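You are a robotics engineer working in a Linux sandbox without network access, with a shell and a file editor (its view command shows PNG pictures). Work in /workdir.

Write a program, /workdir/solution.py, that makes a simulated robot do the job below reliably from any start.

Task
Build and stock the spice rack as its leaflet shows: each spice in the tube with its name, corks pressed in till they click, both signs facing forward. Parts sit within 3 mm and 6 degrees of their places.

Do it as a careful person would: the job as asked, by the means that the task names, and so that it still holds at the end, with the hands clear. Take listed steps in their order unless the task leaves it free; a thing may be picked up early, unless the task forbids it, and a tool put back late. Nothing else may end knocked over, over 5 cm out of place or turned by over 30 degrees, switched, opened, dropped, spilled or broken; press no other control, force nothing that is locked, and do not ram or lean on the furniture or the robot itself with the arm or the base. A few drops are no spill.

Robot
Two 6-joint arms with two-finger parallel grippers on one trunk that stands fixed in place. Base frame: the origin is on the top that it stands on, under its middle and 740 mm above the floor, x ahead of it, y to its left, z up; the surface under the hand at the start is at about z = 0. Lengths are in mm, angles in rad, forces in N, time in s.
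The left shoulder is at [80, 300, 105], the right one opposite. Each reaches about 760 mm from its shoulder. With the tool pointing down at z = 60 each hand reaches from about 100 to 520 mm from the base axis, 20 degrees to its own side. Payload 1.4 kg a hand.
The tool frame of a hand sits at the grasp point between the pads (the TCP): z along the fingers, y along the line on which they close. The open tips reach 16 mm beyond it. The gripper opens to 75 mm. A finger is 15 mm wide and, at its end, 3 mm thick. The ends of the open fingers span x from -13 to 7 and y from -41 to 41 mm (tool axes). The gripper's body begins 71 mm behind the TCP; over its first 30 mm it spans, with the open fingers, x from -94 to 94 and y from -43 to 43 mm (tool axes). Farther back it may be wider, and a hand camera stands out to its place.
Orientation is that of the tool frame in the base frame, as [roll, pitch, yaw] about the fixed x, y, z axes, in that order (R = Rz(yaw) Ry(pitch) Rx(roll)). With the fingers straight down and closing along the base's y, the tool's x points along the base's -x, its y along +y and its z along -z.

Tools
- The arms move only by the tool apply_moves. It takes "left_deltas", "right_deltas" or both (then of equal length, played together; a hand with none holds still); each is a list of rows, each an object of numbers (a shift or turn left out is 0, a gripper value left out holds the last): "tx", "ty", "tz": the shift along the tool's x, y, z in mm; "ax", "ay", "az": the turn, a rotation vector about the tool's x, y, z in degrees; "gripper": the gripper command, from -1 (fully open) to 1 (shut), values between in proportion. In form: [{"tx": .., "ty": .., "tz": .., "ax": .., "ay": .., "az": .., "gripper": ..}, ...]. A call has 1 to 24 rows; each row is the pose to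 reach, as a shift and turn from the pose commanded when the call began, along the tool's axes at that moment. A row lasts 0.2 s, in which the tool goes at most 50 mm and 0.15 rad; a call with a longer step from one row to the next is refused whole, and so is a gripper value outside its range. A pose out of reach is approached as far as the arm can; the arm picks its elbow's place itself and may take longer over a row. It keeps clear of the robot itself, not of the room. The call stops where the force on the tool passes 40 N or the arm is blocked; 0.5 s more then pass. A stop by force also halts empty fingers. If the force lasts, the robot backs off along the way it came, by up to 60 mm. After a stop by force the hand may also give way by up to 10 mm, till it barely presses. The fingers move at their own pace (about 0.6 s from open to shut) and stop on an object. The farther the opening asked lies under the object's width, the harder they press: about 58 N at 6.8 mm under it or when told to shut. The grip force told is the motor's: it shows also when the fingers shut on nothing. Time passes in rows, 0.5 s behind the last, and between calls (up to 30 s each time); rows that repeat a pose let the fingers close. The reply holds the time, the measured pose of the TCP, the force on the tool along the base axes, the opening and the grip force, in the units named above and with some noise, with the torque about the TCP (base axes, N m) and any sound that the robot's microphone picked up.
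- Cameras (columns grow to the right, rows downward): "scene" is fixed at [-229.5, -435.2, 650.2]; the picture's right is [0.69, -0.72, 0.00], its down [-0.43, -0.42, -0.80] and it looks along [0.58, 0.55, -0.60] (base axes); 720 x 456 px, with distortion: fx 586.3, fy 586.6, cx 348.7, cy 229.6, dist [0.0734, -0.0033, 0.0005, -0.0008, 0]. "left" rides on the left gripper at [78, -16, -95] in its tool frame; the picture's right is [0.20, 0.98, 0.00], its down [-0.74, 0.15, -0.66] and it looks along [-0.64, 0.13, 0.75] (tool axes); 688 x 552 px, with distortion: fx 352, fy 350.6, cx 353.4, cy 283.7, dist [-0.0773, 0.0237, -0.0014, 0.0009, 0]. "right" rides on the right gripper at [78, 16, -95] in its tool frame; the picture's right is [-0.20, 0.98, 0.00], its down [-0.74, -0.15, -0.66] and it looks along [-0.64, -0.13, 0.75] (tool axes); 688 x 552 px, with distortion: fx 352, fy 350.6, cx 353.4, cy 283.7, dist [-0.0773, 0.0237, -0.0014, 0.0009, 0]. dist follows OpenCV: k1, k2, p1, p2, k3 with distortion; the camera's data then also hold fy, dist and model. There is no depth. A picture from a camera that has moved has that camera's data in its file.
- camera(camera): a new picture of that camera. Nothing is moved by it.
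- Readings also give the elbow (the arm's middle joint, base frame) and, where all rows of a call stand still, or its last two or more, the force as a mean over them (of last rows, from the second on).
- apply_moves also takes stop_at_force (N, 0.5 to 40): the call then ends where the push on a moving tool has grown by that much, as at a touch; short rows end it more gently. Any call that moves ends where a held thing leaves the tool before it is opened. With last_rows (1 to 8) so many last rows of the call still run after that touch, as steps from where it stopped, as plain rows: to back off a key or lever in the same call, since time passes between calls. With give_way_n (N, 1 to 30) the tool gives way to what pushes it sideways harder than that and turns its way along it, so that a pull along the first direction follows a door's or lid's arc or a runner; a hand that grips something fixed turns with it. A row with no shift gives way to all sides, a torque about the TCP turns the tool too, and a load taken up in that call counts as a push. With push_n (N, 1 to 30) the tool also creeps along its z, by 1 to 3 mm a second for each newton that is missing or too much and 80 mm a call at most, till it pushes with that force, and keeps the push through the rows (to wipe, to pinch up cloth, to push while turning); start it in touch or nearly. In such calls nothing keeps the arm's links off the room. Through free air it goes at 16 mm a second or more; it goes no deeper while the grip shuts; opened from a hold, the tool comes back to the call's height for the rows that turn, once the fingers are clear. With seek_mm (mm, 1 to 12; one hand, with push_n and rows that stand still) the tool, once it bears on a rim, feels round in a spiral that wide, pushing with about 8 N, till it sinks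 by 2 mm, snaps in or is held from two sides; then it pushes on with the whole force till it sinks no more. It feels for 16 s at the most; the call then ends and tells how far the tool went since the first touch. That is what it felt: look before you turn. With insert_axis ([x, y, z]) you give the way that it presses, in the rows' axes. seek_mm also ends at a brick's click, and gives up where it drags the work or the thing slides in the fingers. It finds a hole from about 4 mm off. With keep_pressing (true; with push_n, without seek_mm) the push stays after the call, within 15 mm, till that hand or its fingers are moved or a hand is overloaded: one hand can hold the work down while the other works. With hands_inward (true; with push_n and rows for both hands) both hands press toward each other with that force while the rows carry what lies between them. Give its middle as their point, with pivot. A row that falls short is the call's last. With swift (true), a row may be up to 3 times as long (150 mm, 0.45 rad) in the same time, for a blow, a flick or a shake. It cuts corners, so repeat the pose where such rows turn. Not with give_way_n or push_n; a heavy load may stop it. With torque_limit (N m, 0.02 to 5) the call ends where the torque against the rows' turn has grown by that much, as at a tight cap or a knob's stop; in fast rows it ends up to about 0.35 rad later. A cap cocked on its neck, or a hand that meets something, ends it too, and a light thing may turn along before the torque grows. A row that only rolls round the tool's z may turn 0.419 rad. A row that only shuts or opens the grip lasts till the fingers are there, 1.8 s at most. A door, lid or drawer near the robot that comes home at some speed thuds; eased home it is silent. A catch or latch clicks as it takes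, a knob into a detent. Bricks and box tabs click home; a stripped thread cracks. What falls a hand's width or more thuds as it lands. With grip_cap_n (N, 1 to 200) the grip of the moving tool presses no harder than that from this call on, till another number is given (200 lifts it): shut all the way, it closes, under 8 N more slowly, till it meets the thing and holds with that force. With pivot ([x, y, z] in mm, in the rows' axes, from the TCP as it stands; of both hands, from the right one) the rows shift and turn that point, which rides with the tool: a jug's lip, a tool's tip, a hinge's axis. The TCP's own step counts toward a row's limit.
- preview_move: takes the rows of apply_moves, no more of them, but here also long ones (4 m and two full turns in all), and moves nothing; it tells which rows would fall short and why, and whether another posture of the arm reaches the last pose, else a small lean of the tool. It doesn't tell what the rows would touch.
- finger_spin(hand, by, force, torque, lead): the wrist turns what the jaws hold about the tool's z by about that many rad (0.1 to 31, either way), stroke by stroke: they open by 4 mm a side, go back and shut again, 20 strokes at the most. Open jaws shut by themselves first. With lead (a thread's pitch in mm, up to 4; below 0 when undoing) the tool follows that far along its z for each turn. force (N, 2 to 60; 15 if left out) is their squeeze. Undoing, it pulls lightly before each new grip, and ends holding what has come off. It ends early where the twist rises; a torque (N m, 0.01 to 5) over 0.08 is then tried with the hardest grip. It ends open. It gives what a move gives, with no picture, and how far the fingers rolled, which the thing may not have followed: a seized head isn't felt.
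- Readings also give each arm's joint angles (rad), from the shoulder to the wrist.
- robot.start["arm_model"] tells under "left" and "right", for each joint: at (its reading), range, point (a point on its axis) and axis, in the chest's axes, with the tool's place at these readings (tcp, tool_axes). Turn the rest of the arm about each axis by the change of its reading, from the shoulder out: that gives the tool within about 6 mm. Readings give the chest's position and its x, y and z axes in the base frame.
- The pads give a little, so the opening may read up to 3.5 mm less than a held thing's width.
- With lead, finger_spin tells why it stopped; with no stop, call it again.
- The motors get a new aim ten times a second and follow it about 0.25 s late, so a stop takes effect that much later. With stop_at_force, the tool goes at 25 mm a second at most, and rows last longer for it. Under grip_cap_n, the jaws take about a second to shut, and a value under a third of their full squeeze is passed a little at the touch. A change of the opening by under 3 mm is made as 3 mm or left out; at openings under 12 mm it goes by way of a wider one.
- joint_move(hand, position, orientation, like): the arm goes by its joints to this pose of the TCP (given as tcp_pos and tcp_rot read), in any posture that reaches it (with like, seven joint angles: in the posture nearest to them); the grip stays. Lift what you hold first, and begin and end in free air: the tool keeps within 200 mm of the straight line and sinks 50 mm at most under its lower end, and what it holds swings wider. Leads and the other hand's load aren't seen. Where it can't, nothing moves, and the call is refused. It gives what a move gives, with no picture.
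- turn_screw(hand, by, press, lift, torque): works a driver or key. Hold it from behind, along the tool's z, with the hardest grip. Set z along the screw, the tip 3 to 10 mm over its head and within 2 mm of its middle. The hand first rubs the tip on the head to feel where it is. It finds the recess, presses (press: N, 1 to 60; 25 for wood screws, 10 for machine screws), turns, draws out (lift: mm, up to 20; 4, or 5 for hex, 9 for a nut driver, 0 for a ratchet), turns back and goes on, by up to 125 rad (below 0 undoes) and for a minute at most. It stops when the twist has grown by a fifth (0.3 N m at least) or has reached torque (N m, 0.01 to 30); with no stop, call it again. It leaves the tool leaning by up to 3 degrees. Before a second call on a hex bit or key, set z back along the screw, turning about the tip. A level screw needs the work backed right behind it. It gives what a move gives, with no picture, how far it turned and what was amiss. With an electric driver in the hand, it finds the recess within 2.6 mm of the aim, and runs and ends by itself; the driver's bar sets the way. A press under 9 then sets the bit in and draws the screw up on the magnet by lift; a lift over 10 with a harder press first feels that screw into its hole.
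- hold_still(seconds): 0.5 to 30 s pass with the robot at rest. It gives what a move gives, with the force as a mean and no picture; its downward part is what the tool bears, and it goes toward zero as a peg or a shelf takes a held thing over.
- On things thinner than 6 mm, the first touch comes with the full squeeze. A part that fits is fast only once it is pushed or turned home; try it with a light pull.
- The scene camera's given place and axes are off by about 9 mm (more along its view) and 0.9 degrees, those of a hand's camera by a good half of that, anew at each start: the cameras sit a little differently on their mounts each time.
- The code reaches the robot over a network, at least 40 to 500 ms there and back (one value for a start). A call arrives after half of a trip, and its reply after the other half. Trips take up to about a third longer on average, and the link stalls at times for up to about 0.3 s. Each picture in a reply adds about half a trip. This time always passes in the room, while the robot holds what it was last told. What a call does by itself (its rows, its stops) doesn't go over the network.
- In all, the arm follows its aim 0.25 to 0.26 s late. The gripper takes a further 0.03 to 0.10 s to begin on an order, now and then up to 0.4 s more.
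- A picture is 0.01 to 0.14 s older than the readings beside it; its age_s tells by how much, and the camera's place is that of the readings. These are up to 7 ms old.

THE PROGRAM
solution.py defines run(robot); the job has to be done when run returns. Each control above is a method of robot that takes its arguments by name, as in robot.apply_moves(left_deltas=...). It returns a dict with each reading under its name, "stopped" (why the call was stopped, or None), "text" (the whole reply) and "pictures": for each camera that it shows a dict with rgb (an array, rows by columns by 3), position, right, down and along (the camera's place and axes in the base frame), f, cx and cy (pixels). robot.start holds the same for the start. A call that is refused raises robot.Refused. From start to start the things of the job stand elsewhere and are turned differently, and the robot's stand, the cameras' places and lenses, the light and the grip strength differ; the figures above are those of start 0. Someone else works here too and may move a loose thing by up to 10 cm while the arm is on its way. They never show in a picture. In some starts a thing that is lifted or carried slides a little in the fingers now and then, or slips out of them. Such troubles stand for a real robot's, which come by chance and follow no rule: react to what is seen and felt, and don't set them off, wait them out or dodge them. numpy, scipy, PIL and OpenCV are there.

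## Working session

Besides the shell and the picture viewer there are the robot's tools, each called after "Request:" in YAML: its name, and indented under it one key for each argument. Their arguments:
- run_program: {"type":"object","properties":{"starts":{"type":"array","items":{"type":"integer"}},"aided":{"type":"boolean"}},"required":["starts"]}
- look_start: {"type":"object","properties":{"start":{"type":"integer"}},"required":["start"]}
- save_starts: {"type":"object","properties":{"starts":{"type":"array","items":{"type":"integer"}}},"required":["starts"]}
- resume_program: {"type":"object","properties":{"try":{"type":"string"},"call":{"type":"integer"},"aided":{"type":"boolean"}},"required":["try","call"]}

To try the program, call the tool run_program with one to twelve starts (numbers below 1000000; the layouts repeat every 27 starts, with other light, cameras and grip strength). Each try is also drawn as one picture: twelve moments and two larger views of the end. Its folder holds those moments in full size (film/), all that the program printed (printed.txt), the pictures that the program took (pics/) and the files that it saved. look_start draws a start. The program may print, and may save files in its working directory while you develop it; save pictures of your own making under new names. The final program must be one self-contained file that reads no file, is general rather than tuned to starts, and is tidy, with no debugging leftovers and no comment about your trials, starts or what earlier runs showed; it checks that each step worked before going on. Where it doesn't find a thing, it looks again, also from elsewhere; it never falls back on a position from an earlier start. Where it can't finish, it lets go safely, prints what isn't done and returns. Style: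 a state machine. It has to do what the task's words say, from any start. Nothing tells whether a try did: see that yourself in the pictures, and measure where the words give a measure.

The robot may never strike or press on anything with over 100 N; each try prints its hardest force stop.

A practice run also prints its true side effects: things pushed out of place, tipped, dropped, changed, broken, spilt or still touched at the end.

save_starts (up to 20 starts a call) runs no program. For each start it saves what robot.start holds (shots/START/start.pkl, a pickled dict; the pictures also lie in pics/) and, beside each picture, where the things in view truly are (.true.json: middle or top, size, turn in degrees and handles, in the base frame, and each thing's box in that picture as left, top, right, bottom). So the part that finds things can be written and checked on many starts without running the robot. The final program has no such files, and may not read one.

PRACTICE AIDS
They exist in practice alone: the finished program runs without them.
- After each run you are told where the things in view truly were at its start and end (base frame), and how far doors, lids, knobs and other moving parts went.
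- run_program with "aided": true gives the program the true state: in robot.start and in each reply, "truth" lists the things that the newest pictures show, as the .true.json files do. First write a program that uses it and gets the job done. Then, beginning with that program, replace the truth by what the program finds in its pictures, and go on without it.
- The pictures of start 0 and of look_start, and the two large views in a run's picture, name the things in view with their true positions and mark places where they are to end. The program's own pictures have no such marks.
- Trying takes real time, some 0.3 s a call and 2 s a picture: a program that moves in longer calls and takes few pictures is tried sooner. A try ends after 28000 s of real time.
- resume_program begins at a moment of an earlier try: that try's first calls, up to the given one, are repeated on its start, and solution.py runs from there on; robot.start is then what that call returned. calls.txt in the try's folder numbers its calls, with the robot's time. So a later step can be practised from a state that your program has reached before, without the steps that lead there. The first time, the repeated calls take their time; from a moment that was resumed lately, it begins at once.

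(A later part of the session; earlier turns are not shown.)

```bash
cd /workdir; cat lib/10_geometry.py lib/20_hand.py lib/30_shapes.py
```

```text
"""Builds and stocks the spice rack, following the steps of its leaflet.

The arms first calibrate themselves from their own pictures. The parts are then found by colour and
by fitting their edges, and a state machine takes each of them through planning, picking, carrying,
fitting and checking. Lengths are in mm and angles in rad; a pose is a 4 x 4 matrix.
"""

import contextlib
import copy
import functools
import heapq
import itertools
import math
from collections import Counter
from dataclasses import dataclass, replace
from enum import Enum, auto

import cv2
import numpy as np
from scipy import ndimage
from scipy.spatial import ConvexHull, cKDTree
from scipy.spatial.transform import Rotation

# ---------------------------------------------------------------------------------------------
# Geometry
# ---------------------------------------------------------------------------------------------

DEG = math.pi / 180
X, Y, Z = np.eye(3)
ORIGIN = np.zeros(3)


def rot_x(a):
    c, s = math.cos(a), math.sin(a)
    return np.array([[1, 0, 0], [0, c, -s], [0, s, c]])


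def rot_y(a):
    c, s = math.cos(a), math.sin(a)
    return np.array([[c, 0, s], [0, 1, 0], [-s, 0, c]])


def rot_z(a):
    c, s = math.cos(a), math.sin(a)
    return np.array([[c, -s, 0], [s, c, 0], [0, 0, 1]])


def turn(vector):
    return cv2.Rodrigues(np.array(vector, float))[0]


def turn_vector(R):
    return Rotation.from_matrix(R).as_rotvec()


def pose(R=None, p=None):
    T = np.eye(4)
    if R is not None:
        T[:3, :3] = R
    if p is not None:
        T[:3, 3] = p
    return T


def inv(T):
    return pose(T[:3, :3].T, -T[:3, :3].T @ T[:3, 3])


def apply(T, points):
    return np.asarray(points) @ T[:3, :3].T + T[:3, 3]


def shifted(T, by):
    return pose(T[:3, :3], T[:3, 3] + by)


def twist(v):
    """The pose of six numbers: a shift and a rotation vector."""
    return pose(turn(v[3:6]), v[:3])


def untwist(T):
    return np.r_[T[:3, 3], turn_vector(T[:3, :3])]


def slid(T, v):
    """A pose moved in its own x and y, and turned about its z."""
    return T @ pose(rot_z(v[2]), (v[0], v[1], 0))


def between(A, B, share):
    R = A[:3, :3] @ turn(share * turn_vector(A[:3, :3].T @ B[:3, :3]))
    return pose(R, A[:3, 3] + share * (B[:3, 3] - A[:3, 3]))


def norm(v):
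    return np.linalg.norm(v, axis=-1)


def unit(v):
    v = np.asarray(v, float)
    return v / np.maximum(norm(v), 1e-9)[..., None]


def angle_between(u, v):
    return math.acos(np.clip(unit(u) @ unit(v), -1, 1))


def cross_matrix(v):
    return np.cross(np.eye(3), v[..., None, :])


def grid(*axes):
    return np.stack(np.meshgrid(*axes, indexing="ij"), -1).reshape(-1, len(axes)).astype(float)


# ---------------------------------------------------------------------------------------------
# Kinematics
# ---------------------------------------------------------------------------------------------

SIDE = {"left": 1.0, "right": -1.0}
JOINT_LOW = np.array([-2.58, -1.535, 0.035, -1.535, -1.535, -2.059])
JOINT_HIGH = np.array([2.58, 2.059, 3.054, 1.535, 1.535, 2.059])
JOINT_AXIS = (2, 1, 1, 1, 0, 2)
UPPER_ARM = 264.0
FOREARM = np.array([-60.0, 0.0, 245.0])
WRIST = 74.0
TOOL = np.array([44.0, 0.0, 166.3])
LINK_MASSES = ((1, 1.47, (0, 0, 132)), (2, 0.98, (-55, 0, 121)), (3, 0.47, (0, 0, 55)),
               (4, 0.40, (20, 0, 5)), (5, 0.75, (5, 0, 85)))
FLEX = np.array([0, 0.035, 0.06, 0.2, 0.7, 0]) * DEG
STIFFNESS = np.array([80, 80, 80, 10, 10, 10]) * 1000.0


def shoulder(hand):
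    return np.array([60.0, 300.0 * SIDE[hand], 105.0])


def links(hand, q):
    """The frames of the six links, and last that of the tool."""
    steps = (pose(rot_z(q[0]), shoulder(hand)), pose(rot_y(q[1]), 20 * X), pose(rot_y(q[2]), UPPER_ARM * Z),
             pose(rot_y(q[3]), FOREARM), pose(rot_x(q[4]), WRIST * Z), pose(rot_z(q[5])), pose(None, TOOL))
    return list(itertools.accumulate(steps, np.matmul))


def inverse(hand, T):
    """The elbow-up joint angles for a tool pose, or None if it is too far off."""
    w = T[:3, 3] - T[:3, :3] @ TOOL - shoulder(hand)
    swing = math.atan2(w[1], w[0])
    M = rot_z(-swing) @ T[:3, :3]
    pitch = math.atan2(M[0, 2], M[2, 2]) % (2 * math.pi)
    out = math.hypot(w[0], w[1]) - 20 - WRIST * math.sin(pitch)
    up = w[2] - WRIST * math.cos(pitch)
    fore = math.hypot(FOREARM[0], FOREARM[2])
    c = (out * out + up * up - UPPER_ARM ** 2 - fore ** 2) / (2 * UPPER_ARM * fore)
    if abs(c) > 1:
        return None
    bend = math.acos(c)
    lift = math.atan2(out, up) - math.atan2(fore * math.sin(bend), UPPER_ARM + fore * c)
    elbow = bend + math.atan2(-FOREARM[0], FOREARM[2])
    return np.array([swing, lift, elbow, pitch - lift - elbow, -math.asin(max(-1.0, min(1.0, M[1, 2]))),
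                     math.atan2(M[1, 0], M[1, 1])])


def joint_room(q):
    return float(min((q - JOINT_LOW).min(), (JOINT_HIGH - q).min()))


def jacobian(hand, q, point):
    """How a point that rides on the tool moves with each joint, in mm a rad."""
    frames = links(hand, q)
    p = apply(frames[-1], point)
    return np.array([np.cross(frame[:3, axis], p - frame[:3, 3]) for frame, axis in zip(frames, JOINT_AXIS)]).T


def sag(hand, q):
    """How far each joint bends under the weight of the arm."""
    frames = links(hand, q)
    torque = np.zeros(6)
    for link, mass, centre in LINK_MASSES:
        p = apply(frames[link], centre)
        for j in range(link + 1):
            lever, axis = p - frames[j][:3, 3], frames[j][:3, JOINT_AXIS[j]]
            torque[j] += 9.81e-3 * mass * (lever[0] * axis[1] - lever[1] * axis[0])
    return FLEX * torque


def polar_pose(hand, swing, out, height, tilt, roll=0, side=0):
    """A tool pose around an arm's own axis; the angles are in degrees."""
    R = rot_z(swing * DEG) @ rot_y(math.pi - tilt * DEG) @ rot_x(side * DEG) @ rot_z(roll * DEG)
    return pose(R, shoulder(hand) * [1, 1, 0] + rot_z(swing * DEG) @ [out, 0, height])


class Calibration:
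    """What turns an arm's readings into the true poses of its tool and its camera."""

    def __init__(self, hand, told_mount):
        self.hand = hand
        self.told_mount = told_mount
        self.mount = told_mount
        self.offsets = np.zeros(6)
        self.shift = np.zeros(3)

    def set_errors(self, offsets, miss_at_home):
        """The readings are nearly right about the tool's place in the middle of the arm's range."""
        home = polar_pose(self.hand, 0, 340, 120, 0)
        self.offsets, self.shift = offsets, np.zeros(3)
        self.shift = home[:3, 3] + miss_at_home - self.tool(inverse(self.hand, home))[:3, 3]

    def tool(self, q):
        return shifted(links(self.hand, q + self.offsets + sag(self.hand, q))[-1], self.shift)

    def camera(self, q):
        return self.tool(q) @ self.mount

    def angles(self, T):
        """The joint readings at which the tool truly has this pose, or None."""
        q = inverse(self.hand, shifted(T, -self.shift))
        return None if q is None else q - self.offsets - sag(self.hand, q - self.offsets)


# ---------------------------------------------------------------------------------------------
# The shape of a hand, in tool axes
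# ---------------------------------------------------------------------------------------------

OPEN = 75.0


def prism(near, far, step=9.0):
    """Points all over a piece that runs between two rectangles, each given as (z, x0, x1, y0, y1)."""
    near, far = np.array(near, float), np.array(far, float)
    rings = []
    for z, x0, x1, y0, y1 in np.linspace(near, far, math.ceil(abs(far[0] - near[0]) / step) + 1):
        p = grid(*(np.linspace(a, b, math.ceil((b - a) / step) + 1) for a, b in ((x0, x1), (y0, y1))), [z])
        rings.append(p[np.isin(p[:, 0], (x0, x1)) | np.isin(p[:, 1], (y0, y1)) | (z == near[0])])
    return np.vstack(rings)


FINGER_PIECES = (prism((16, -8, 5.5, 0, 3), (-12, -31, 5.5, 0, 7.7), 7),
                 prism((-12, -31, 5.5, 0, 7.7), (-38, -55, 5.5, 0, 18.6), 13),
                 prism((-38, -55, 5.5, 0, 18.6), (-72, -94, 5.5, 0, 30), 18))
PALM_PIECES = (prism((-68, -94, 6, -48, 48), (-104, -94, 6, -48, 48), 18),
               prism((-104, -75, -13, -31, 31), (-170, -75, -13, -31, 31), 22))
CAMERA_PIECES = (prism((-78, 62, 100, -38, 8), (-125, 62, 112, -38, 8), 18),
                 prism((-105, 0, 62, -25, 5), (-130, 0, 62, -25, 5), 22))
PALM_SECTION = grid(np.linspace(-94, 100, 40), [0], [-67])
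FINGER_LINES = {"tip": ((5.06, 3.0, 14.8), (5.27, 6.9, -7.9)), "flank": ((5.32, 9.0, -15.3), (5.39, 22.5, -47.7)),
                "back": ((-13.2, -0.2, 7.5), (-50.5, 2.3, -33.4)), "end": ((3.9, 0.9, 16.0), (4.3, 2.1, 16.0))}


def finger_points(points, gap, side):
    return (np.asarray(points) + [0, gap / 2, 0]) * [1, side, 1]


def fingers(gap):
    return [finger_points(piece, gap, side) for piece in FINGER_PIECES for side in (-1, 1)]


@functools.cache
def hand_cloud(hand, gap):
    return np.vstack(fingers(gap) + list(PALM_PIECES) + [piece * [1, SIDE[hand], 1] for piece in CAMERA_PIECES])


def finger_outline(hand, gap):
    """Samples of those edges of the fingers that their own camera sees against the background."""
    samples = []
    for side in (-1, 1):
        for name, (a, b) in FINGER_LINES.items():
            if name == "back" and gap < (60 if side * SIDE[hand] < 0 else 30):
                continue
            samples.append(line(finger_points(a, gap, side), finger_points(b, gap, side), 2.0))
    return np.vstack(samples)


# ---------------------------------------------------------------------------------------------
# Shapes. An edge sample is a row of a point and a direction.
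# ---------------------------------------------------------------------------------------------


def line(a, b, step=4.0):
    a, b = np.array(a, float), np.array(b, float)
    n = max(1, round(norm(b - a) / step))
    return np.c_[a + ((np.arange(n) + 0.5) / n)[:, None] * (b - a), np.tile(unit(b - a), (n, 1))]


def circle(x, y, z, radius, step=3.0):
    a = np.linspace(0, 2 * math.pi, round(2 * math.pi * radius / step), endpoint=False)
    return np.c_[x + radius * np.cos(a), y + radius * np.sin(a), 0 * a + z, -np.sin(a), np.cos(a), 0 * a]


def rectangle(x, y, z, length, width, corner=0.0, step=4.0):
    p = np.array([[1, 1, 0], [-1, 1, 0], [-1, -1, 0], [1, -1, 0]]) * [length / 2, width / 2, 0] + [x, y, z]
    sides = zip(p, np.roll(p, -1, 0))
    return np.vstack([line(a + corner * unit(b - a), b - corner * unit(b - a), step) for a, b in sides])


def posts(length, width, z0, z1, step=4.0):
    return np.vstack([line((x, y, z0), (x, y, z1), step) for x, y in grid([-1, 1], [-1, 1]) * [length / 2, width / 2]])


@dataclass
class Solid:
    """A box, or an upright cylinder, in the frame of its part."""
    centre: np.ndarray
    half: np.ndarray
    round: bool

    def blocks(self, eye, points, margin):
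        """Which of the points it hides from the eye."""
        o, d, half = eye - self.centre, points - eye + 1e-9, self.half + margin
        a, b = (-half - o) / d, (half - o) / d
        enter, leave = np.minimum(a, b).max(-1), np.maximum(a, b).min(-1)
        if self.round:
            dd, od = (d[..., :2] ** 2).sum(-1), d[..., :2] @ o[:2]
            root = np.sqrt(np.maximum(od * od - dd * (o[:2] @ o[:2] - half[0] ** 2), 0))
            enter, leave = np.maximum(enter, (-od - root) / dd), np.minimum(leave, (-od + root) / dd)
        return (enter < leave) & (enter < 1) & (leave > 0)

    def distance(self, points):
        d = np.abs(points - self.centre) - self.half
        if self.round:
            d = np.stack([norm((points - self.centre)[..., :2]) - self.half[0], d[..., 2]], -1)
        return norm(np.maximum(d, 0)) + np.minimum(d.max(-1), 0)

    def surface(self, step=12.0):
        """Points all over its surface."""
        axes = [np.linspace(-1, 1, math.ceil(2 * h / step) + 1) for h in self.half]
        p = grid(*axes)
        p = p[np.abs(p).max(1) == 1]
        if self.round:
            p[:, :2] = unit(p[:, :2]) * np.abs(p[:, :2]).max(1, keepdims=True)
        return self.centre + p * self.half


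def box(length, width, z0, z1, x=0.0, y=0.0):
    return Solid(np.array([x, y, (z0 + z1) / 2]), np.array([length, width, z1 - z0]) / 2, False)


def cylinder(diameter, z0, z1):
    return Solid(np.array([0, 0, (z0 + z1) / 2]), np.array([diameter, diameter, z1 - z0]) / 2, True)


class Shape:
    """The form of a thing, whose origin is in the middle of its underside.

    Its skin is where its colour is read, and its screens are those of its solids that can't be seen through.
    """

    def __init__(self, solids, edges=(), skin=None, screens=None):
        self.solids = solids
        self.screens = screens or solids
        self.edges = np.vstack([np.zeros((0, 6)), *edges])
        self.cloud = np.vstack([s.surface() for s in solids])
        self.skin = self.cloud if skin is None else np.vstack(skin)[:, :3]
        self.height = self.cloud[:, 2].max()
        self.middle = (self.cloud.min(0) + self.cloud.max(0)) / 2
        self.radius = norm(self.cloud - self.middle).max()
        self.round = solids[0].round

    def blocks(self, eye, points, margin):
        return np.any([s.blocks(eye, points, margin) for s in self.solids], 0)

    def hides(self, eye, points):
        return np.any([s.blocks(eye, points, 0.3) for s in self.screens], 0)

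    def distance(self, points):
        return np.min([s.distance(points) for s in self.solids], 0)

    def outline(self, eye):
        """The edge samples that can be seen from the eye."""
        rows = [self.edges]
        for s in self.solids[:1] if self.round else ():
            turn_away = math.acos(min(1.0, s.half[0] / max(norm(eye[:2]), 1e-6)))
            for a in math.atan2(eye[1], eye[0]) + np.array([-turn_away, turn_away]):
                p = s.centre + s.half[0] * np.array([math.cos(a), math.sin(a), 0])
                rows.append(line(p - s.half[2] * Z, p + s.half[2] * Z, 3.0))
        rows = np.vstack(rows)
        return rows[~self.blocks(eye, rows[:, :3], -0.25)]


MORTISE_X = 90.0
SOCKET_X = (-52.0, 0.0, 52.0)
SLOT_Y = 35.0
BAND = (36.5, 58.3)

BASE = Shape([box(216, 92, 0, 22)],
             [rectangle(0, 0, 22, 216, 92, 6, 6), rectangle(0, 0, 0, 216, 92, 6, 10)]
             + [rectangle(x, 0, 22, 13, 31, 1, 3) for x in (-MORTISE_X, MORTISE_X)]
             + [circle(x, 0, 22, 14.5) for x in SOCKET_X]
             + [line((-half, y + side, 22), (half, y + side, 22), 6)
                for half, y in ((49, SLOT_Y), (29, -SLOT_Y)) for side in (-1.8, 1.8)])
RAIL = Shape([box(216, 48, 0, 12)],
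             [rectangle(0, 0, 12, 216, 48, 6, 6), rectangle(0, 0, 0, 216, 48, 6, 10)]
             + [rectangle(x, 0, 12, 13, 31, 1, 3) for x in (-MORTISE_X, MORTISE_X)]
             + [circle(x, 0, 12, 15) for x in SOCKET_X])
UPRIGHT = Shape([box(12, 46, 11, 59), box(11.6, 30, 0, 70)],
                [posts(12, 46, 12, 58, 3), posts(12, 30, 60, 69, 3), posts(12, 30, 2, 10, 3), rectangle(0, 0, 70, 11, 29, 1, 2.5),
                 rectangle(0, 0, 1, 11, 29, 1, 2.5), rectangle(0, 0, 11, 12, 46, 0, 3)]
                + [line((-6, y, 59), (6, y, 59), 2.5) for y in (-23, 23)]
                + [line((x, 16 * s, 59), (x, 23 * s, 59), 2.5) for x in (-6, 6) for s in (-1, 1)])
TUBE = Shape([cylinder(28, 1.5, 105), cylinder(24, 0, 1.5)],
             [circle(0, 0, z, 14.1, 1.5) for z in BAND] + [circle(0, 0, z, 14) for z in (1.5, 105)] + [circle(0, 0, 105.3, 12)],
             [circle(0, 0, z, 14.1) for z in (39.5, 41.5, 53.5, 55.5)], [cylinder(28, *BAND)])
CORK = Shape([cylinder(29.8, 10.5, 23.4), cylinder(20, 0, 10.5), cylinder(26.6, 23.4, 25)],
             [circle(0, 0, z, radius, 1.7) for z, radius in ((25, 13.55), (23.4, 15), (10.5, 14.7), (0, 10))],
             [circle(0, 0, z, 15) for z in (15, 20)] + [circle(0, 0, 25, 8)])
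BARK, STALK, PODS = (Shape([cylinder(2 * radius, 0, length)],
                           [circle(0, 0, z, radius, 2) for z in (0, length)] + [circle(0, 0, z, 5.8, 2) for z in ties],
                           [circle(0, 0, z, radius) for z in (28, 34, 40, 46, 52, 72, 77)])
                     for radius, length, ties in ((6, 80, ()), (6, 84, ()), (5.3, 84, (18.5, 21.5, 60.5, 63.5))))
HEADER = Shape([box(100, 3, 0, 170)], [posts(100, 3, 0, 170, 6)] + [rectangle(0, 0, z, 100, 3) for z in (0, 170)])
PRICE = Shape([box(60, 3, 0, 36)], [posts(60, 3, 0, 36, 2.5)] + [rectangle(0, 0, z, 60, 3, 0, 3) for z in (0, 36)])
CARD_STAND = Shape([box(120, 180, 0, 18), box(106, 16, 18, 40, y=69)],
                   [rectangle(0, 0, 18, 120, 180, 9, 5), rectangle(0, 0, 0, 120, 180, 9, 8)])
FILLING_STAND = Shape([box(112, 250, 0, 18)],
                      [rectangle(0, 0, 18, 112, 250, 9, 6), rectangle(0, 0, 0, 112, 250, 9, 10)]
                      + [circle(-30, y, 18, 14.5) for y in (-90, 0, 90)])
```

```bash
cd /workdir; cat lib/40_vision.py lib/50_calibrate.py
```

```text
# ---------------------------------------------------------------------------------------------
# Pictures and edge fitting
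# ---------------------------------------------------------------------------------------------

ORIENTATIONS = 8


def told_pose(data):
    u, _, v = np.linalg.svd(np.c_[data["right"], data["down"], data["along"]])
    return pose(u @ v, data["position"])


def sample(image, uv):
    uv = np.asarray(uv, np.float32)
    flat = uv.reshape(-1, 2)
    padded = np.resize(np.r_[flat, np.zeros((1, 2), np.float32)], (len(flat) // 512 + 1, 512, 2))
    out = cv2.remap(image, padded, None, cv2.INTER_LINEAR, borderMode=cv2.BORDER_REPLICATE)
    return out.reshape((-1,) + image.shape[2:])[:len(flat)].reshape(uv.shape[:-1] + image.shape[2:])


def edge_maps(image, contrast):
    """For each orientation, how clear an edge runs through each pixel, from 0 to 1."""
    gx, gy = (cv2.Sobel(image, -1, *d, scale=1 / 8) for d in ((1, 0), (0, 1)))
    xx, xy, yy = (cv2.transform(a * b, np.ones((1, 3))) for a, b in ((gx, gx), (gx, gy), (gy, gy)))
    level = contrast * (cv2.transform(image, np.full((1, 3), 1 / 3)) + 30)
    angles = np.arange(ORIENTATIONS) * math.pi / ORIENTATIONS
    across = [np.sqrt(np.abs(float(s * s) * xx - float(2 * s * c) * xy + float(c * c) * yy))
              for s, c in zip(np.sin(angles), np.cos(angles))]
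    e = np.stack([np.maximum(across[k] - 1.5 * across[k - ORIENTATIONS // 2], 0) / level for k in range(ORIENTATIONS)]) ** 2
    return e / (1 + e)


class Picture:
    """A picture from a hand camera, with the joint angles and the opening that it was taken at."""

    def __init__(self, data, calibration, gap):
        self.rgb = np.ascontiguousarray(data["rgb"], np.uint8)
        self.focal = np.array([data["f"], data.get("fy", data["f"])], float)
        self.centre = np.array([data["cx"], data["cy"]], float)
        self.dist = np.array(data.get("dist", np.zeros(5)), float)
        self.calibration = calibration
        self.hand = calibration.hand
        self.gap = gap
        self.q = inverse(self.hand, told_pose(data) @ inv(calibration.told_mount))
        self.T = calibration.camera(self.q)
        self.smooth = cv2.GaussianBlur(self.rgb.astype(np.float32), (0, 0), 0.8)
        self.clear = None

    def pixels(self, c):
        """The pixels of points given in the camera's frame."""
        n = np.clip(c[..., :2] / np.maximum(c[..., 2:], 1.0), -3, 3)
        x, y = n[..., 0], n[..., 1]
        k1, k2, p1, p2, k3 = self.dist
        r2 = x * x + y * y
        gain = 1 + r2 * (k1 + r2 * (k2 + r2 * k3))
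        bent = np.stack([x * gain + 2 * p1 * x * y + p2 * (r2 + 2 * x * x),
                         y * gain + 2 * p2 * x * y + p1 * (r2 + 2 * y * y)], -1)
        return np.where(c[..., 2:] > 1.0, bent * self.focal + self.centre, -1e3)

    def project(self, points):
        return self.pixels((points - self.T[:3, 3]) @ self.T[:3, :3])

    def rays(self, uv):
        K = np.array([[self.focal[0], 0, self.centre[0]], [0, self.focal[1], self.centre[1]], [0, 0, 1]])
        return cv2.undistortPoints(np.asarray(uv, float)[:, None], K, self.dist)[:, 0]

    def index(self, uv):
        h, w = self.rgb.shape[:2]
        return np.clip(uv[..., 1] + 0.5, 0, h - 1).astype(int), np.clip(uv[..., 0] + 0.5, 0, w - 1).astype(int)

    def clear_mask(self):
        """Where the picture isn't covered by the hand that took it."""
        if self.clear is None:
            covered = np.zeros(self.rgb.shape[:2], np.uint8)
            for piece in fingers(self.gap) + list(PALM_PIECES):
                uv = self.pixels(apply(inv(self.calibration.mount), piece))
                cv2.fillConvexPoly(covered, cv2.convexHull(np.rint(uv[uv[:, 0] != -1e3]).astype(np.int32)), 1)
            covered[[0, -1]] = covered[:, [0, -1]] = 1
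            self.clear = cv2.dilate(covered, np.ones((9, 9), np.uint8)) == 0
        return self.clear

    def shows(self, uv):
        return self.clear_mask()[self.index(uv)]

    @functools.lru_cache(24)
    def edge_strength(self, slack):
        """For each orientation, how clear an edge runs within so many pixels, from 0 to 255."""
        disc = cv2.getStructuringElement(cv2.MORPH_ELLIPSE, (2 * slack + 1, 2 * slack + 1))
        return np.stack([cv2.GaussianBlur(cv2.dilate((255 * e).astype(np.uint8), disc), (0, 0), 0.3 + slack / 2)
                         for e in edge_maps(self.smooth, 0.03)])

    def edge_score(self, c, along, slack):
        """How clear the edges are at samples that are given in the camera's frame."""
        uv = self.pixels(c)
        d = along[..., :2] * c[..., 2:] - c[..., :2] * along[..., 2:]
        k = np.rint(np.arctan2(d[..., 1], d[..., 0]) * ORIENTATIONS / math.pi).astype(int) % ORIENTATIONS
        return self.edge_strength(slack)[(k, *self.index(uv))] / 255.0, uv

    def nearest_edges(self, uv, normal, reach):
        """For each pixel: the offset along its normal of the best edge near it, and that edge's weight."""
        d = np.arange(-reach - 1.5, reach + 1.6, 0.5)
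        sideways = np.array([-1.5, 0, 1.5])[:, None, None, None] * (normal[:, ::-1] * [1, -1])[:, None]
        profile = sample(self.smooth, uv[:, None] + d[:, None] * normal[:, None] + sideways).mean(0)
        slope = norm(profile[:, 4:] - profile[:, :-4]) / (0.04 * (profile[:, 2:-2].mean(2) + 30))
        left, mid, right = slope[:, :-2], slope[:, 1:-1], slope[:, 2:]
        d = d[3:-3]
        merit = np.where((mid >= left) & (mid > right), mid / (mid + 4), 0) * np.exp(-(d / reach) ** 2)
        best = np.arange(len(uv)), merit.argmax(1)
        bend = np.minimum(left[best] - 2 * mid[best] + right[best], -1e-6)
        offset = d[best[1]] + np.clip(0.25 * (left[best] - right[best]) / bend, -0.25, 0.25)
        return offset, np.where(merit[best] > 0, mid[best] ** 2 / (mid[best] ** 2 + 1), 0)


@dataclass
class Fit:
    x: np.ndarray
    support: float
    count: int
    information: np.ndarray


def edge_terms(picture, edges, to_camera, x, reach):
    """The misses of edge samples in pixels, their weights and their slopes with respect to x."""
    T = to_camera(x)
    uv = picture.pixels(apply(T, edges[:, :3]))
    tangent = unit(picture.pixels(apply(T, edges[:, :3] + 0.1 * edges[:, 3:6])) - uv)
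    normal = tangent[:, ::-1] * [1, -1]
    slopes = [((picture.pixels(apply(to_camera(x + 1e-4 * e), edges[:, :3])) - uv) * normal).sum(1) / 1e-4
              for e in np.eye(len(x))]
    return *picture.nearest_edges(uv, normal, reach), np.array(slopes).T


def fit_edges(views, x, reaches=(4, 3, 2, 2), mean=0.0):
    """Fits x, in units of its prior's spread, to views given as (picture, edges, x -> pose in the camera)."""
    views = [view for view in views if len(view[1])]
    if not views:
        return Fit(x, 0.0, 0, np.eye(len(x)))
    for reach in reaches:
        miss, weight, J = map(np.concatenate, zip(*(edge_terms(*view, x, reach) for view in views)))
        step = np.zeros(len(x))
        for _ in range(6):
            w = 0.5 * weight / (1 + ((miss - J @ step) / (0.35 * reach)) ** 2) ** 2
            H = (J.T * w) @ J + np.eye(len(x))
            step = np.linalg.solve(H, J.T @ (w * miss) - (x - mean))
        x = x + step
    return Fit(x, float(np.mean(weight * np.exp(-((miss - J @ step) / 1.2) ** 2))), len(miss), H)


def search_edges(views, size, slacks, tries=600):
    """A random search for the x of fit_edges, which narrows round by round."""
    rng = np.random.default_rng(size)
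    views = [view for view in views if len(view[1])]
    mean, cov, best = np.zeros(size), 1.5 * np.eye(size), np.zeros(size)
    for slack in slacks:
        xs = np.vstack([best, rng.multivariate_normal(mean, cov, tries)])
        score = -0.3 * (xs ** 2).sum(1)
        for picture, edges, to_camera in views:
            few = edges[::len(edges) // 120 + 1]
            Ts = np.array([to_camera(x) for x in xs])
            R = Ts[:, :3, :3].transpose(0, 2, 1)
            score += picture.edge_score(few[:, :3] @ R + Ts[:, None, :3, 3], few[:, 3:6] @ R, slack)[0].sum(1)
        elite = xs[np.argsort(-score)[:tries // 25]]
        best, mean, cov = elite[0], elite.mean(0), 1.5 * np.cov(elite.T) + 0.03 * cov
    return best


def in_sight(picture, points, others):
    """Which points the picture shows, with neither the hand nor one of the other things in the way."""
    eye = picture.T[:3, 3]
    seen = picture.shows(picture.project(points))
    for other in others:
        if seen.any():
            into = inv(other.T)
            seen &= ~other.shape.hides(apply(into, eye), apply(into, points))
    return seen


def visible_edges(picture, shape, T, others):
    edges = shape.outline(apply(inv(T), picture.T[:3, 3]))
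    return edges[in_sight(picture, apply(T, edges[:, :3]), others)]


def locate(pictures, shape, T, spread, others, slacks=(), frame=None):
    """Refines a pose, whose six spreads apply in its own frame or in the given one. Returns it with its fit."""
    frame = T if frame is None else frame
    rest = inv(frame) @ T

    def at(x):
        return frame @ twist(x * spread) @ rest

    def views(x):
        return [(p, visible_edges(p, shape, at(x), others), lambda x, into=inv(p.T): into @ at(x)) for p in pictures]

    x = search_edges(views(np.zeros(6)), 6, slacks, 300) if slacks else np.zeros(6)
    fit = fit_edges(views(fit_edges(views(x), x, (5, 3)).x), x, (4, 3, 2, 2))
    return at(fit.x), fit


# ---------------------------------------------------------------------------------------------
# Self-calibration
# ---------------------------------------------------------------------------------------------

MOUNT_SPREAD = np.array([4, 4, 6, 0.5 * DEG, 0.5 * DEG, 0.5 * DEG])
ARM_SPREAD = np.r_[np.array([1, 1, 1, 3, 3, 3]) * DEG, 2.5, 2.5, 2.5, 0.4, 0.3, 0.6, np.full(3, 0.3 * DEG)]
PICTURE_SPREAD = np.array([0.35, 0.35, 0.35, 0.1 * DEG, 0.1 * DEG, 0.1 * DEG])


def fit_mount(calibration, pictures):
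    """Finds where a camera sits on its hand, from the outline of the fingers. Returns the fit's support."""
    def to_camera(x):
        return inv(calibration.told_mount @ twist(x * MOUNT_SPREAD))

    views = [(p, finger_outline(p.hand, p.gap), to_camera) for p in pictures]
    fit = fit_edges(views, search_edges(views, 6, (14, 14, 8, 8, 4, 4)), (8, 6, 4, 3, 2, 2))
    calibration.mount = inv(to_camera(fit.x))
    return fit.support


def feature_tracks(pictures):
    """Features seen in three or more pictures, as rows of picture number, track number and ray."""
    sift = cv2.SIFT_create(1400, contrastThreshold=0.02, enable_precise_upscale=True)
    features = []
    for p in pictures:
        mask = cv2.erode(p.clear_mask().astype(np.uint8), np.ones((9, 9), np.uint8))
        keys, looks = sift.detectAndCompute(cv2.cvtColor(p.rgb, cv2.COLOR_RGB2GRAY), mask)
        if len(keys) < 20:
            features.append(None)
        else:
            features.append((p.rays([k.pt for k in keys]), np.sqrt(looks / looks.sum(1, keepdims=True))))
    track_of = {}
    for (i, a), (j, b) in itertools.combinations([f for f in enumerate(features) if f[1] is not None], 2):
        likeness = a[1] @ b[1].T
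        first = likeness.argmax(1)
        top = np.sqrt(np.maximum(2 + 2 * np.partition(-likeness, 1, axis=1)[:, :2], 0))
        m = np.flatnonzero((top[:, 0] < 0.75 * top[:, 1]) & (likeness.argmax(0)[first] == np.arange(len(first))))
        m = m[rays_meet(pictures[i].T, a[0][m], pictures[j].T, b[0][first[m]])]
        if len(m) < 12:
            continue
        _, good = cv2.findEssentialMat(a[0][m], b[0][first[m]], np.eye(3), cv2.RANSAC, 0.999, 0.003, 300)
        if good is None or good.sum() < 10:
            continue
        for k in m[good[:, 0] > 0]:
            one, other = track_of.setdefault((i, k), {i: k}), track_of.setdefault((j, first[k]), {j: first[k]})
            if not one.keys() & other.keys():
                one.update(other)
                track_of.update({key: one for key in other.items()})
    tracks = [t for t in {id(t): t for t in track_of.values()}.values() if len(t) >= 3]
    return np.array([(i, n, *features[i][0][k]) for n, t in enumerate(tracks) for i, k in t.items()]).reshape(-1, 4)


def world_rays(R, rays):
    return unit((R @ np.c_[rays, np.ones(len(rays))][:, :, None])[:, :, 0])


def rays_meet(A, a, B, b):
    """Which pairs of rays could meet, given how roughly the uncalibrated cameras are known."""
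    u, v, base = world_rays(A[:3, :3], a), world_rays(B[:3, :3], b), unit(B[:3, 3] - A[:3, 3])
    return (np.abs(np.cross(u, v) @ base) < 0.25) & ((u - v) @ base > -0.2)


class Bundle:
    """Fits the arms' joint offsets, the cameras' poses and the features' places together."""

    def __init__(self, pictures):
        self.pictures = pictures
        self.calibrations = list({p.hand: p.calibration for p in pictures}.values())
        self.mounts = [c.mount for c in self.calibrations]
        self.x = np.zeros(15 * len(self.calibrations) + 6 * len(pictures))
        rows = feature_tracks(pictures)
        self.seen_in, self.track, self.ray = rows[:, 0].astype(int), rows[:, 1].astype(int), rows[:, 2:]
        self.points = None
        self.miss = np.zeros(0)
        self.on_table = np.zeros(self.track.max() + 1, bool)

    def camera(self, n, x):
        p = self.pictures[n]
        k = self.calibrations.index(p.calibration)
        arm, own = np.split(x[self.columns(n)] * np.r_[ARM_SPREAD, PICTURE_SPREAD], [15])
        p.calibration.set_errors(arm[:6], arm[6:9])
        p.calibration.mount = twist(arm[9:]) @ self.mounts[k]
        return p.calibration.camera(p.q) @ twist(own)

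    def columns(self, n):
        k = self.calibrations.index(self.pictures[n].calibration)
        return np.r_[15 * k + np.arange(15), 15 * len(self.calibrations) + 6 * n + np.arange(6)]

    def linearise(self):
        """Brings the pictures' poses up to date, and returns their slopes with respect to x."""
        G = np.zeros((len(self.pictures), 6, len(self.x)))
        for n, p in enumerate(self.pictures):
            moved = [self.camera(n, self.x + 1e-3 * (np.arange(len(self.x)) == k)) for k in self.columns(n)]
            p.T = self.camera(n, self.x)
            G[n][:, self.columns(n)] = np.array([untwist(inv(p.T) @ T) for T in moved]).T / 1e-3
        return G.reshape(-1, len(self.x))

    def triangulate(self, Ts, weight):
        d = world_rays(Ts[:, :3, :3], self.ray)
        M = (np.eye(3) - d[:, :, None] * d[:, None, :]) * weight[:, None, None]
        A, b = np.zeros((self.track.max() + 1, 3, 3)), np.zeros((self.track.max() + 1, 3, 1))
        np.add.at(A, self.track, M)
        np.add.at(b, self.track, M @ Ts[:, :3, 3:])
        return np.linalg.solve(A + 1e-9 * np.eye(3), b)[:, :, 0]

    def feature_terms(self, tolerance, afresh):
        """The features' normal equations in the cameras' poses, and how to move the features after a step."""
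        Ts = np.array([p.T for p in self.pictures])[self.seen_in]
        if afresh:
            self.points = self.triangulate(Ts, np.ones(len(Ts)))
        c = ((self.points[self.track] - Ts[:, :3, 3])[:, None] @ Ts[:, :3, :3])[:, 0]
        depth, focal = np.maximum(c[:, 2:], 20), self.pictures[0].focal[0]
        r = (c[:, :2] / depth - self.ray) * focal
        self.miss = norm(r) + 1e3 * (c[:, 2] < 60)
        w = (1 / (tolerance ** 2 + self.miss ** 2) * (c[:, 2] > 60))[:, None, None]
        P = np.concatenate([np.tile(np.eye(2), (len(c), 1, 1)), -(c[:, :2] / depth)[:, :, None]], 2) * (focal / depth)[:, None]
        Jp, Jc = P @ Ts[:, :3, :3].transpose(0, 2, 1), np.concatenate([-P, P @ cross_matrix(c)], 2)
        wp, wc = (Jp * w).transpose(0, 2, 1), (Jc * w).transpose(0, 2, 1)
        n, m = len(self.pictures), len(self.points)
        V, U, W = np.zeros((m, 3, 3)), np.zeros((n, 6, 6)), np.zeros((m, n, 6, 3))
        gp, gc = np.zeros((m, 3, 1)), np.zeros((n, 6, 1))
        np.add.at(V, self.track, wp @ Jp)
        np.add.at(gp, self.track, wp @ r[:, :, None])
        np.add.at(U, self.seen_in, wc @ Jc)
        np.add.at(gc, self.seen_in, wc @ r[:, :, None])
        V[:, 2, 2] += self.on_table * 4.0
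        gp[:, 2, 0] += self.on_table * 4.0 * self.points[:, 2]
        W[self.track, self.seen_in] = wc @ Jp
        W, self.point_cov = W.reshape(m, 6 * n, 3), np.linalg.inv(V + 1e-6 * np.eye(3))
        WV = W @ self.point_cov
        H = -np.tensordot(WV, W, ((0, 2), (0, 2)))
        H.reshape(n, 6, n, 6)[np.arange(n), :, np.arange(n)] += U
        return H, gc.ravel() - (WV @ gp).sum(0)[:, 0], lambda step: -(self.point_cov @ gp)[:, :, 0] - step @ WV

    def level_terms(self, part, reach):
        """The normal equations from the edges of a part that lies on the table, and how to move it after a step."""
        size = 6 * len(self.pictures)
        H, g = np.diag(np.r_[np.zeros(size), 0.01, 0.01, 100]), np.zeros(size + 3)
        for n, p in enumerate(self.pictures):
            edges = visible_edges(p, part.shape, part.T, ())
            if len(edges) < 60:
                continue
            miss, weight, J = edge_terms(p, edges, lambda x: inv(p.T @ twist(x[:6])) @ slid(part.T, x[6:]), np.zeros(9), reach)
            w = 0.7 * weight / (1 + (miss / (0.35 * reach)) ** 2) ** 2
            at = np.r_[6 * n + np.arange(6), size + np.arange(3)]
            H[np.ix_(at, at)] += (J.T * w) @ J
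            g[at] -= J.T @ (w * miss)
        K = np.linalg.solve(H[size:, size:], np.c_[H[size:, :size], g[size:]])
        return H[:size, :size] - H[:size, size:] @ K[:, :-1], g[:size] - H[:size, size:] @ K[:, -1], K

    def solve(self, tolerances, flat_parts=()):
        for tolerance in tolerances:
            G = self.linearise()
            H, g, point_step = self.feature_terms(tolerance, tolerance > 4)
            levels = [self.level_terms(part, min(8, 3 * tolerance)) for part in flat_parts]
            H, g = H + sum(terms[0] for terms in levels), g + sum(terms[1] for terms in levels)
            step = -np.linalg.solve(G.T @ H @ G + np.eye(len(self.x)), G.T @ g + self.x)
            self.x += step
            self.points += point_step(G @ step)
            for part, (_, _, K) in zip(flat_parts, levels):
                part.T = slid(part.T, -K @ np.r_[G @ step, 1])
        self.linearise()
        for p in self.pictures:
            p.clear = None

    def sure(self):
        """Which features have a well-known place."""
        return (np.bincount(self.track, self.miss < 1.0) >= 3) & (np.trace(self.point_cov, axis1=1, axis2=2) < 25)

    def mark_table(self):
        """Marks the features that lie on the table top, so that it sets the level from then on."""
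        low = np.flatnonzero(self.sure() & (np.abs(self.points[:, 2]) < 15) & (norm(self.points[:, :2]) < 900))
        plane = best_plane(self.points[low], Z, 3 * DEG, 1.0)
        if plane is not None:
            self.on_table[low[np.abs(self.points[low] @ plane[:3] - plane[3]) < 1.5]] = True


def best_plane(points, normal, spread, tolerance):
    """The plane with about that normal that most of the points lie on, as its normal and its offset."""
    if len(points) < 20:
        return None
    a, b, c = points[np.random.default_rng(0).integers(len(points), size=(3, 1500))]
    n = unit(np.cross(b - a, c - a))
    n *= np.sign(n @ normal)[:, None]
    near = (np.abs(points @ n.T - (a * n).sum(1)) < tolerance) & (n @ normal > math.cos(spread))
    on = points[near[:, near.sum(0).argmax()]]
    if len(on) < 20:
        return None
    n = np.linalg.svd(on - on.mean(0), full_matrices=False)[2][2]
    return np.r_[n, on.mean(0) @ n] * np.sign(n @ normal)
```

```bash
cd /workdir; cat lib/60_parts.py lib/65_find.py
```

```text
# ---------------------------------------------------------------------------------------------
# The parts of the job
# ---------------------------------------------------------------------------------------------

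STANDING = (np.eye(4),)


@dataclass(eq=False)
class Grip:
    """A way to hold a part: the tool's pose in the part's frame."""
    shape: Shape
    tool: np.ndarray
    width: float
    opening: float
    cost: float
    exit_angles: tuple = (0, 30, -30, 60, -60, 85, -85)

    def fits(self, gap):
        """Whether the shut fingers stand as far apart as they would on the part."""
        return max(0.8, self.width - 4.5) < gap < self.width + 2.5

    def as_taken(self, tool):
        """The grip that comes of shutting at this pose: the pads centre the part and square it up."""
        x, _, z, _, tilt, _ = untwist(inv(self.tool) @ tool)
        return replace(self, tool=self.tool @ twist([x, 0, z, 0, tilt, 0]))

    def exits(self):
        """The straight moves that take the fingers off the part, in tool axes."""
        found = []
        for way in (rot_y(angle * DEG) @ -Z for angle in self.exit_angles):
            for distance in range(40, 125, 5):
                tool = self.tool @ pose(None, distance * way)
                if palm_clearance(self.shape, tool) < 8:
                    break
                if self.shape.distance(apply(tool, np.vstack(FINGER_PIECES[:2]))).min() > 10:
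                    found.append(distance * way)
                    break
        return found


def make_grip(shape, point, heading, tilt, width, cost, floor=-math.inf, play=9.0, depth=14.0):
    """A grip on a point that lies so deep between the fingers, which reach no lower than floor."""
    R = rot_z(heading * DEG) @ rot_y(math.pi - tilt * DEG)
    T = pose(R, point - R @ [-2, 0, 16 - depth])
    T[2, 3] += max(0.0, floor - apply(T, FINGER_PIECES[0])[:, 2].min())
    return Grip(shape, T, width, min(OPEN, width + 2 * play), cost)


def leaning_grips(shape, point, heading, tilts, best_tilt, width, **options):
    return [make_grip(shape, point, heading, tilt, width, abs(tilt - best_tilt) / 25, **options) for tilt in tilts]


def palm_clearance(shape, tool):
    """How near the palm comes to a part between the fingers."""
    return shape.distance(apply(tool, PALM_SECTION)).min()


def header_grips():
    """Grips by the faces, from above or from a side, each with the fingers as far in as the palm allows."""
    grips = []
    for heading, tilt, off in itertools.product((0, 180), range(-60, 101, 10), (0, 15, 30)):
        places = ((side * off, 0, z) for z in range(95, 165, 5) for side in (1, -1))
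        tried = (make_grip(HEADER, p, heading, tilt, 3, off / 15 + abs(tilt) / 40, play=11) for p in places)
        grips += itertools.islice((grip for grip in tried if palm_clearance(HEADER, grip.tool) > 10), 1)
    return grips


@dataclass(eq=False)
class Kind:
    """How a sort of part is handled.

    turns: in how many turns about its z it looks alike; entry: how far over its seat it meets the rim;
    push: the force that seats it; drop: how far over its seat it is let go; squeeze: the most that it bears;
    rests: the poses in which it can lie on the table; leans: how it may lean on its way into a slot or out of one.
    """
    shape: Shape
    grips: list
    turns: int
    entry: float = 0.0
    push: float = 0.0
    drop: float = 0.0
    squeeze: float = 200.0
    rests: tuple = STANDING
    leans: tuple = (0.0,)

    def alike(self, T):
        return [T @ pose(rot_z(2 * math.pi * k / self.turns)) for k in range(self.turns)]


def stick_kind(shape):
    floor = shape.height - 20
    grips = leaning_grips(shape, (floor + 12) * Z, 0, range(0, 71, 7), 20, 12, floor=floor, play=11)
    return Kind(shape, grips, 24, entry=101, drop=104 - floor)


def base_grips():
    """Grips on a wall between two sockets, with a finger in each."""
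    grips = (make_grip(BASE, (x, side * (tilt / 6 - 2.5), 15), 90 * side, tilt, 33, abs(tilt) / 10, floor=12.5, play=7, depth=2)
             for x, side, tilt in itertools.product((-26, 26), (-1, 1), (-8, 0, 8)))
    return [replace(grip, exit_angles=(0,)) for grip in grips]


BASE_KIND = Kind(BASE, base_grips(), 1)
UPRIGHT_KIND = Kind(UPRIGHT, leaning_grips(UPRIGHT, 48 * Z, 90, range(0, 50, 7), 20, 12, floor=20, play=10), 2, entry=11, push=12)
RAIL_KIND = Kind(RAIL, leaning_grips(RAIL, 6 * Z, 0, range(-14, 43, 7), 5, 48, floor=2, play=11, depth=7), 2, entry=12, push=12)
TUBE_KIND = Kind(TUBE, leaning_grips(TUBE, 91 * Z, 0, range(0, 71, 7), 20, 28, floor=77), 24, entry=72, push=5)
CORK_KIND = Kind(CORK, leaning_grips(CORK, 19 * Z, 0, range(0, 50, 7), 14, 30, floor=11.5, depth=7), 24, entry=10.5, push=20)
BARK_KIND, PODS_KIND, STALK_KIND = map(stick_kind, (BARK, PODS, STALK))
PRICE_KIND = Kind(PRICE, leaning_grips(PRICE, (0, -5, 31), 90, range(40, 61, 5), 50, 60, floor=18), 1, entry=12, push=3, squeeze=10)
HEADER_KIND = Kind(HEADER, header_grips(), 1, entry=12, push=4, rests=(), leans=(0.0, 5 * DEG, -5 * DEG))


@dataclass(eq=False)
class Thing:
    name: str
    shape: Shape
    T: np.ndarray = None
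    last_place: np.ndarray = None

    def middle(self):
        return apply(self.T, self.shape.middle)

    def lose(self):
        self.last_place, self.T = self.middle(), None


class Part(Thing):
    """A part of the kit. Its seat is given in the frame of the base, and its host is the part that it goes into."""

    def __init__(self, name, kind, step, tint, seat=ORIGIN, host=None):
        super().__init__(name, kind.shape)
        self.kind, self.step, self.tint, self.host = kind, step, np.array(tint), host
        self.seat = pose(None, seat)
        self.fitted = False


def kit():
    """The parts, with their steps in the leaflet and their tints."""
    base = Part("rack base", BASE_KIND, 1, (-0.54, -0.94))
    uprights = [Part(f"{side} upright", UPRIGHT_KIND, 2, (-0.50, -1.01), (x, 0, 11), base)
                for side, x in (("left", -MORTISE_X), ("right", MORTISE_X))]
    rail = Part("top rail", RAIL_KIND, 3, (-0.39, -0.76), (0, 0, 70), base)
    bands = {"red": (-0.64, -1.01), "blue": (0.03, 0.21), "green": (0.08, -0.47)}
    tubes = [Part(f"{colour} tube", TUBE_KIND, 4, tint, (x, 0, 10), rail) for (colour, tint), x in zip(bands.items(), SOCKET_X)]
    sticks = (("cinnamon", BARK_KIND, (-0.51, -0.97)), ("vanilla", PODS_KIND, (-0.29, -0.69)), ("lemongrass", STALK_KIND, (-0.11, -0.76)))
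    spices = [Part(name, kind, 5, tint, tube.seat[:3, 3] + 4 * Z, tube) for (name, kind, tint), tube in zip(sticks, tubes)]
    corks = [Part(f"cork of the {tube.name}", CORK_KIND, 6, (-0.31, -0.76), tube.seat[:3, 3] + 94.5 * Z, tube) for tube in tubes]
    signs = [Part("price sign", PRICE_KIND, 7, (-0.28, -0.90), (0, -SLOT_Y, 10), base),
             Part("header sign", HEADER_KIND, 7.5, (-0.17, -0.42), (0, SLOT_Y, 10), base)]
    return [base, *uprights, rail, *tubes, *spices, *corks, *signs]


# ---------------------------------------------------------------------------------------------
# Finding things
# ---------------------------------------------------------------------------------------------


CELL = 2.5


class Overview:
    """What a set of pictures shows of a patch of the table, in level layers."""

    def __init__(self, pictures, low, high):
        self.pictures = pictures
        self.low = np.array(low, float)
        self.xy = np.stack(np.meshgrid(*(np.arange(a, b, CELL) for a, b in zip(low, high))), -1).astype(np.float32)
        self.soft = [cv2.GaussianBlur(p.rgb, (0, 0), 1.1) for p in pictures]
        self.layers = {}

    def views(self, z):
        """Each picture laid on the level at that height, with a weight for each cell."""
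        points = self.points(z)
        for picture, soft in zip(self.pictures, self.soft):
            uv = picture.project(points).astype(np.float32)
            weight = picture.shows(uv) * np.clip(2.5 - norm(points - picture.T[:3, 3]) / 300, 0, 1)
            if weight.any():
                yield cv2.remap(soft.astype(np.float32), uv, None, cv2.INTER_LINEAR), cv2.erode(weight.astype(np.float32), None)

    def edges(self, z):
        """For each orientation, how well the pictures agree on an edge at that height."""
        if z not in self.layers:
            total, count = np.zeros((ORIENTATIONS, *self.xy.shape[:2]), np.float32), 0.5
            for image, weight in self.views(z):
                total += edge_maps(image, 0.05) * weight
                count = count + weight
            self.layers[z] = np.stack([e - cv2.GaussianBlur(e, (0, 0), 3) for e in total / count])
        return self.layers[z]

    def points(self, z):
        return np.dstack([self.xy, np.full(self.xy.shape[:2], z, np.float32)])

    def likeness(self, z):
        """How alike the pictures' patterns are at that height."""
        total = squares = weights = pairs = 0
        for image, weight in self.views(z):
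            pattern = cv2.log(image + 20)
            pattern -= cv2.GaussianBlur(pattern, (0, 0), 2)
            power = cv2.transform(pattern * pattern, np.ones((1, 3)))
            gain = weight / np.sqrt(cv2.GaussianBlur(power, (0, 0), 2) + 0.04 ** 2)
            total, squares = total + pattern * gain[..., None], squares + power * gain ** 2
            weights, pairs = weights + weight, pairs + 2 * weights * weight
        return cv2.GaussianBlur(((total ** 2).sum(2) - squares) / (pairs + 6), (0, 0), 1.5)

    def heights(self):
        """The height of whatever stands on the table, where it is clear; elsewhere zero."""
        levels = np.arange(0, 151, 6, dtype=np.uint8)
        likeness = np.array([self.likeness(z) for z in levels])
        height = levels[likeness.argmax(0)]
        even = cv2.absdiff(height, cv2.medianBlur(height, 5)) <= 6
        patches, _ = ndimage.label(even & (height > 6) & (likeness.max(0) > np.maximum(0.27, likeness[0] + 0.1)))
        return height * ((patches > 0) & (np.bincount(patches.ravel())[patches] >= 30))

    def matches(self, edges, turns, count, known):
        """The best places for level edge samples that known things leave free, as scores and poses on the table."""
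        edges = edges[np.abs(edges[:, 5]) < 0.4]
        edges = edges[::len(edges) // 150 + 1]
        reach = norm(edges[:, :2]).max()
        pad = int(reach / CELL) + 2
        heights = 3 * np.rint(edges[:, 2] / 3)
        layers = {z: np.pad(self.edges(z), ((0, 0), (pad, pad), (pad, pad))) for z in set(heights)}
        h, w = self.xy.shape[:2]
        best, best_angle = np.zeros((h, w), np.float32), np.zeros((h, w))
        for angle in np.arange(0, 2 * math.pi / turns, 1.4 * CELL / reach):
            cells = np.rint(edges[:, :3] @ rot_z(angle).T / CELL).astype(int) + pad
            ks = np.rint((np.arctan2(edges[:, 4], edges[:, 3]) + angle) * ORIENTATIONS / math.pi).astype(int) % ORIENTATIONS
            score = np.zeros((h, w), np.float32)
            for (i, j, _), k, z in zip(cells, ks, heights):
                score += layers[z][k, j:j + h, i:i + w]
            best_angle[score > best] = angle
            best = np.maximum(best, score)
        peaks = np.argwhere(best == ndimage.maximum_filter(best, 9))
        for thing in known:
            peaks = peaks[thing.shape.distance(apply(inv(thing.T), self.points(5)[tuple(peaks.T)])) > 7]
        peaks = peaks[np.argsort(-best[tuple(peaks.T)])[:count]]
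        return [(best[j, i] / len(edges), pose(rot_z(best_angle[j, i]), (*self.xy[j, i], 0))) for j, i in peaks]


def best_views(pictures, shape, T, others, count=6):
    """The pictures of one hand that show most of a thing, and from nearest."""
    points = apply(T, shape.cloud[::len(shape.cloud) // 30 + 1])
    near = [p for p in pictures if p.shows(p.project(points)).any()]
    worth = {p: in_sight(p, points, others).mean() ** 2 / norm(p.T[:3, 3] - points.mean(0)) for p in near}
    good = sorted((p for p in near if worth[p] > 0.2 * max(worth.values())), key=worth.get, reverse=True)
    return max(([p for p in good if p.hand == hand][:count] for hand in SIDE), key=lambda ps: sum(map(worth.get, ps[:3])))


def tint_at(pictures, shape, T, others, points=None):
    """The median colour of a thing's skin, as the logarithms of green and of blue over red."""
    points = shape.skin if points is None else points
    colours = [np.ones((1, 3))]
    for p in pictures:
        near_side = apply(T, points[~shape.blocks(apply(inv(T), p.T[:3, 3]), points, -0.05)])
        colours.append(sample(p.smooth, p.project(near_side[in_sight(p, near_side, others)])))
    colour = np.log(np.vstack(colours) + 8)
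    return np.median(colour[:, 1:] - colour[:, :1], 0)


@dataclass
class Sighting:
    T: np.ndarray
    support: float
    tint: np.ndarray


def examine(pictures, shape, T, others, reach=3.0):
    """Fits a thing that rests within about reach of a pose."""
    views = best_views(pictures, shape, T, others)
    level = pose(None, apply(T, shape.middle))
    turning = 0 if shape.round and abs(T[2, 2]) > 0.99 else reach / shape.radius
    T, fit = locate(views, shape, T, np.array([reach, reach, 0.7, 0, 0, turning]), others, (6, 3) if reach > 2.5 else (), level)
    return Sighting(T, fit.support * min(1.0, fit.count / 60), tint_at(views, shape, T, others))


def from_above(shape, rest):
    """The edge samples of a thing at rest, as seen from high over it."""
    edges = shape.outline(apply(inv(rest), 1e4 * Z + X))
    return np.c_[apply(rest, edges[:, :3]), edges[:, 3:] @ rest[:3, :3].T]


def find_leaflets(points, known):
    """The leaflets that lean back behind the work, as slabs through the features of their print."""
    points = points[(points[:, 2] > 25) & (norm(points[:, :2]) < 1100)]
    for thing in known:
        points = points[thing.shape.distance(apply(inv(thing.T), points)) > 15]
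    slabs = []
    while (plane := best_plane(points, unit([-1, 0, 0.6]), 17 * DEG, 1.5)) is not None:
        off = np.abs(points @ plane[:3] - plane[3])
        on, points = points[off < 2.5], points[off > 4]
        side = unit(np.cross(Z, plane[:3]))
        frame = pose(np.c_[side, -plane[:3], np.cross(plane[:3], side)], X * plane[3] / plane[0])
        on = apply(inv(frame), on)
        on = on[np.argsort(on[:, 0])]
        for run in np.split(on, np.flatnonzero(np.diff(on[:, 0]) > 90) + 1):
            if len(run) >= 15 and np.ptp(run[:, 2]) > 60:
                slab = box(np.ptp(run[:, 0]) + 90, 12, 0, max(run[:, 2].max() + 50, 330), run[[0, -1], 0].mean(), 5)
                slabs.append(Thing("leaflet", Shape([slab]), frame))
    return slabs



class Clutter:
    """Whatever else stands on the table, as a field of distances. It serves in place of a shape."""
    STEP = 2 * CELL

    def __init__(self, low, heights):
        heights = ndimage.maximum_filter(heights, 3)[::2, ::2].T
        self.low = np.r_[low, 0]
        free = (heights[:, :, None] == 0) | (heights[:, :, None] + 3 < np.arange(0, 221, self.STEP))
        free[0, 0, 0] = False
        self.field = (ndimage.distance_transform_edt(free) * self.STEP).astype(np.float32)
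        self.middle = self.low + self.STEP * np.array(free.shape) / 2
        self.radius = norm(self.middle - self.low)

    def distance(self, points):
        cells = np.clip((points - self.low) / self.STEP + 0.5, 0, np.array(self.field.shape) - 1).astype(int)
        return self.field[tuple(np.moveaxis(cells, -1, 0))]

    def hides(self, eye, points):
        return np.any([self.distance(points + share * (eye - points)) == 0 for share in np.linspace(0.08, 0.7, 12)], 0)
```

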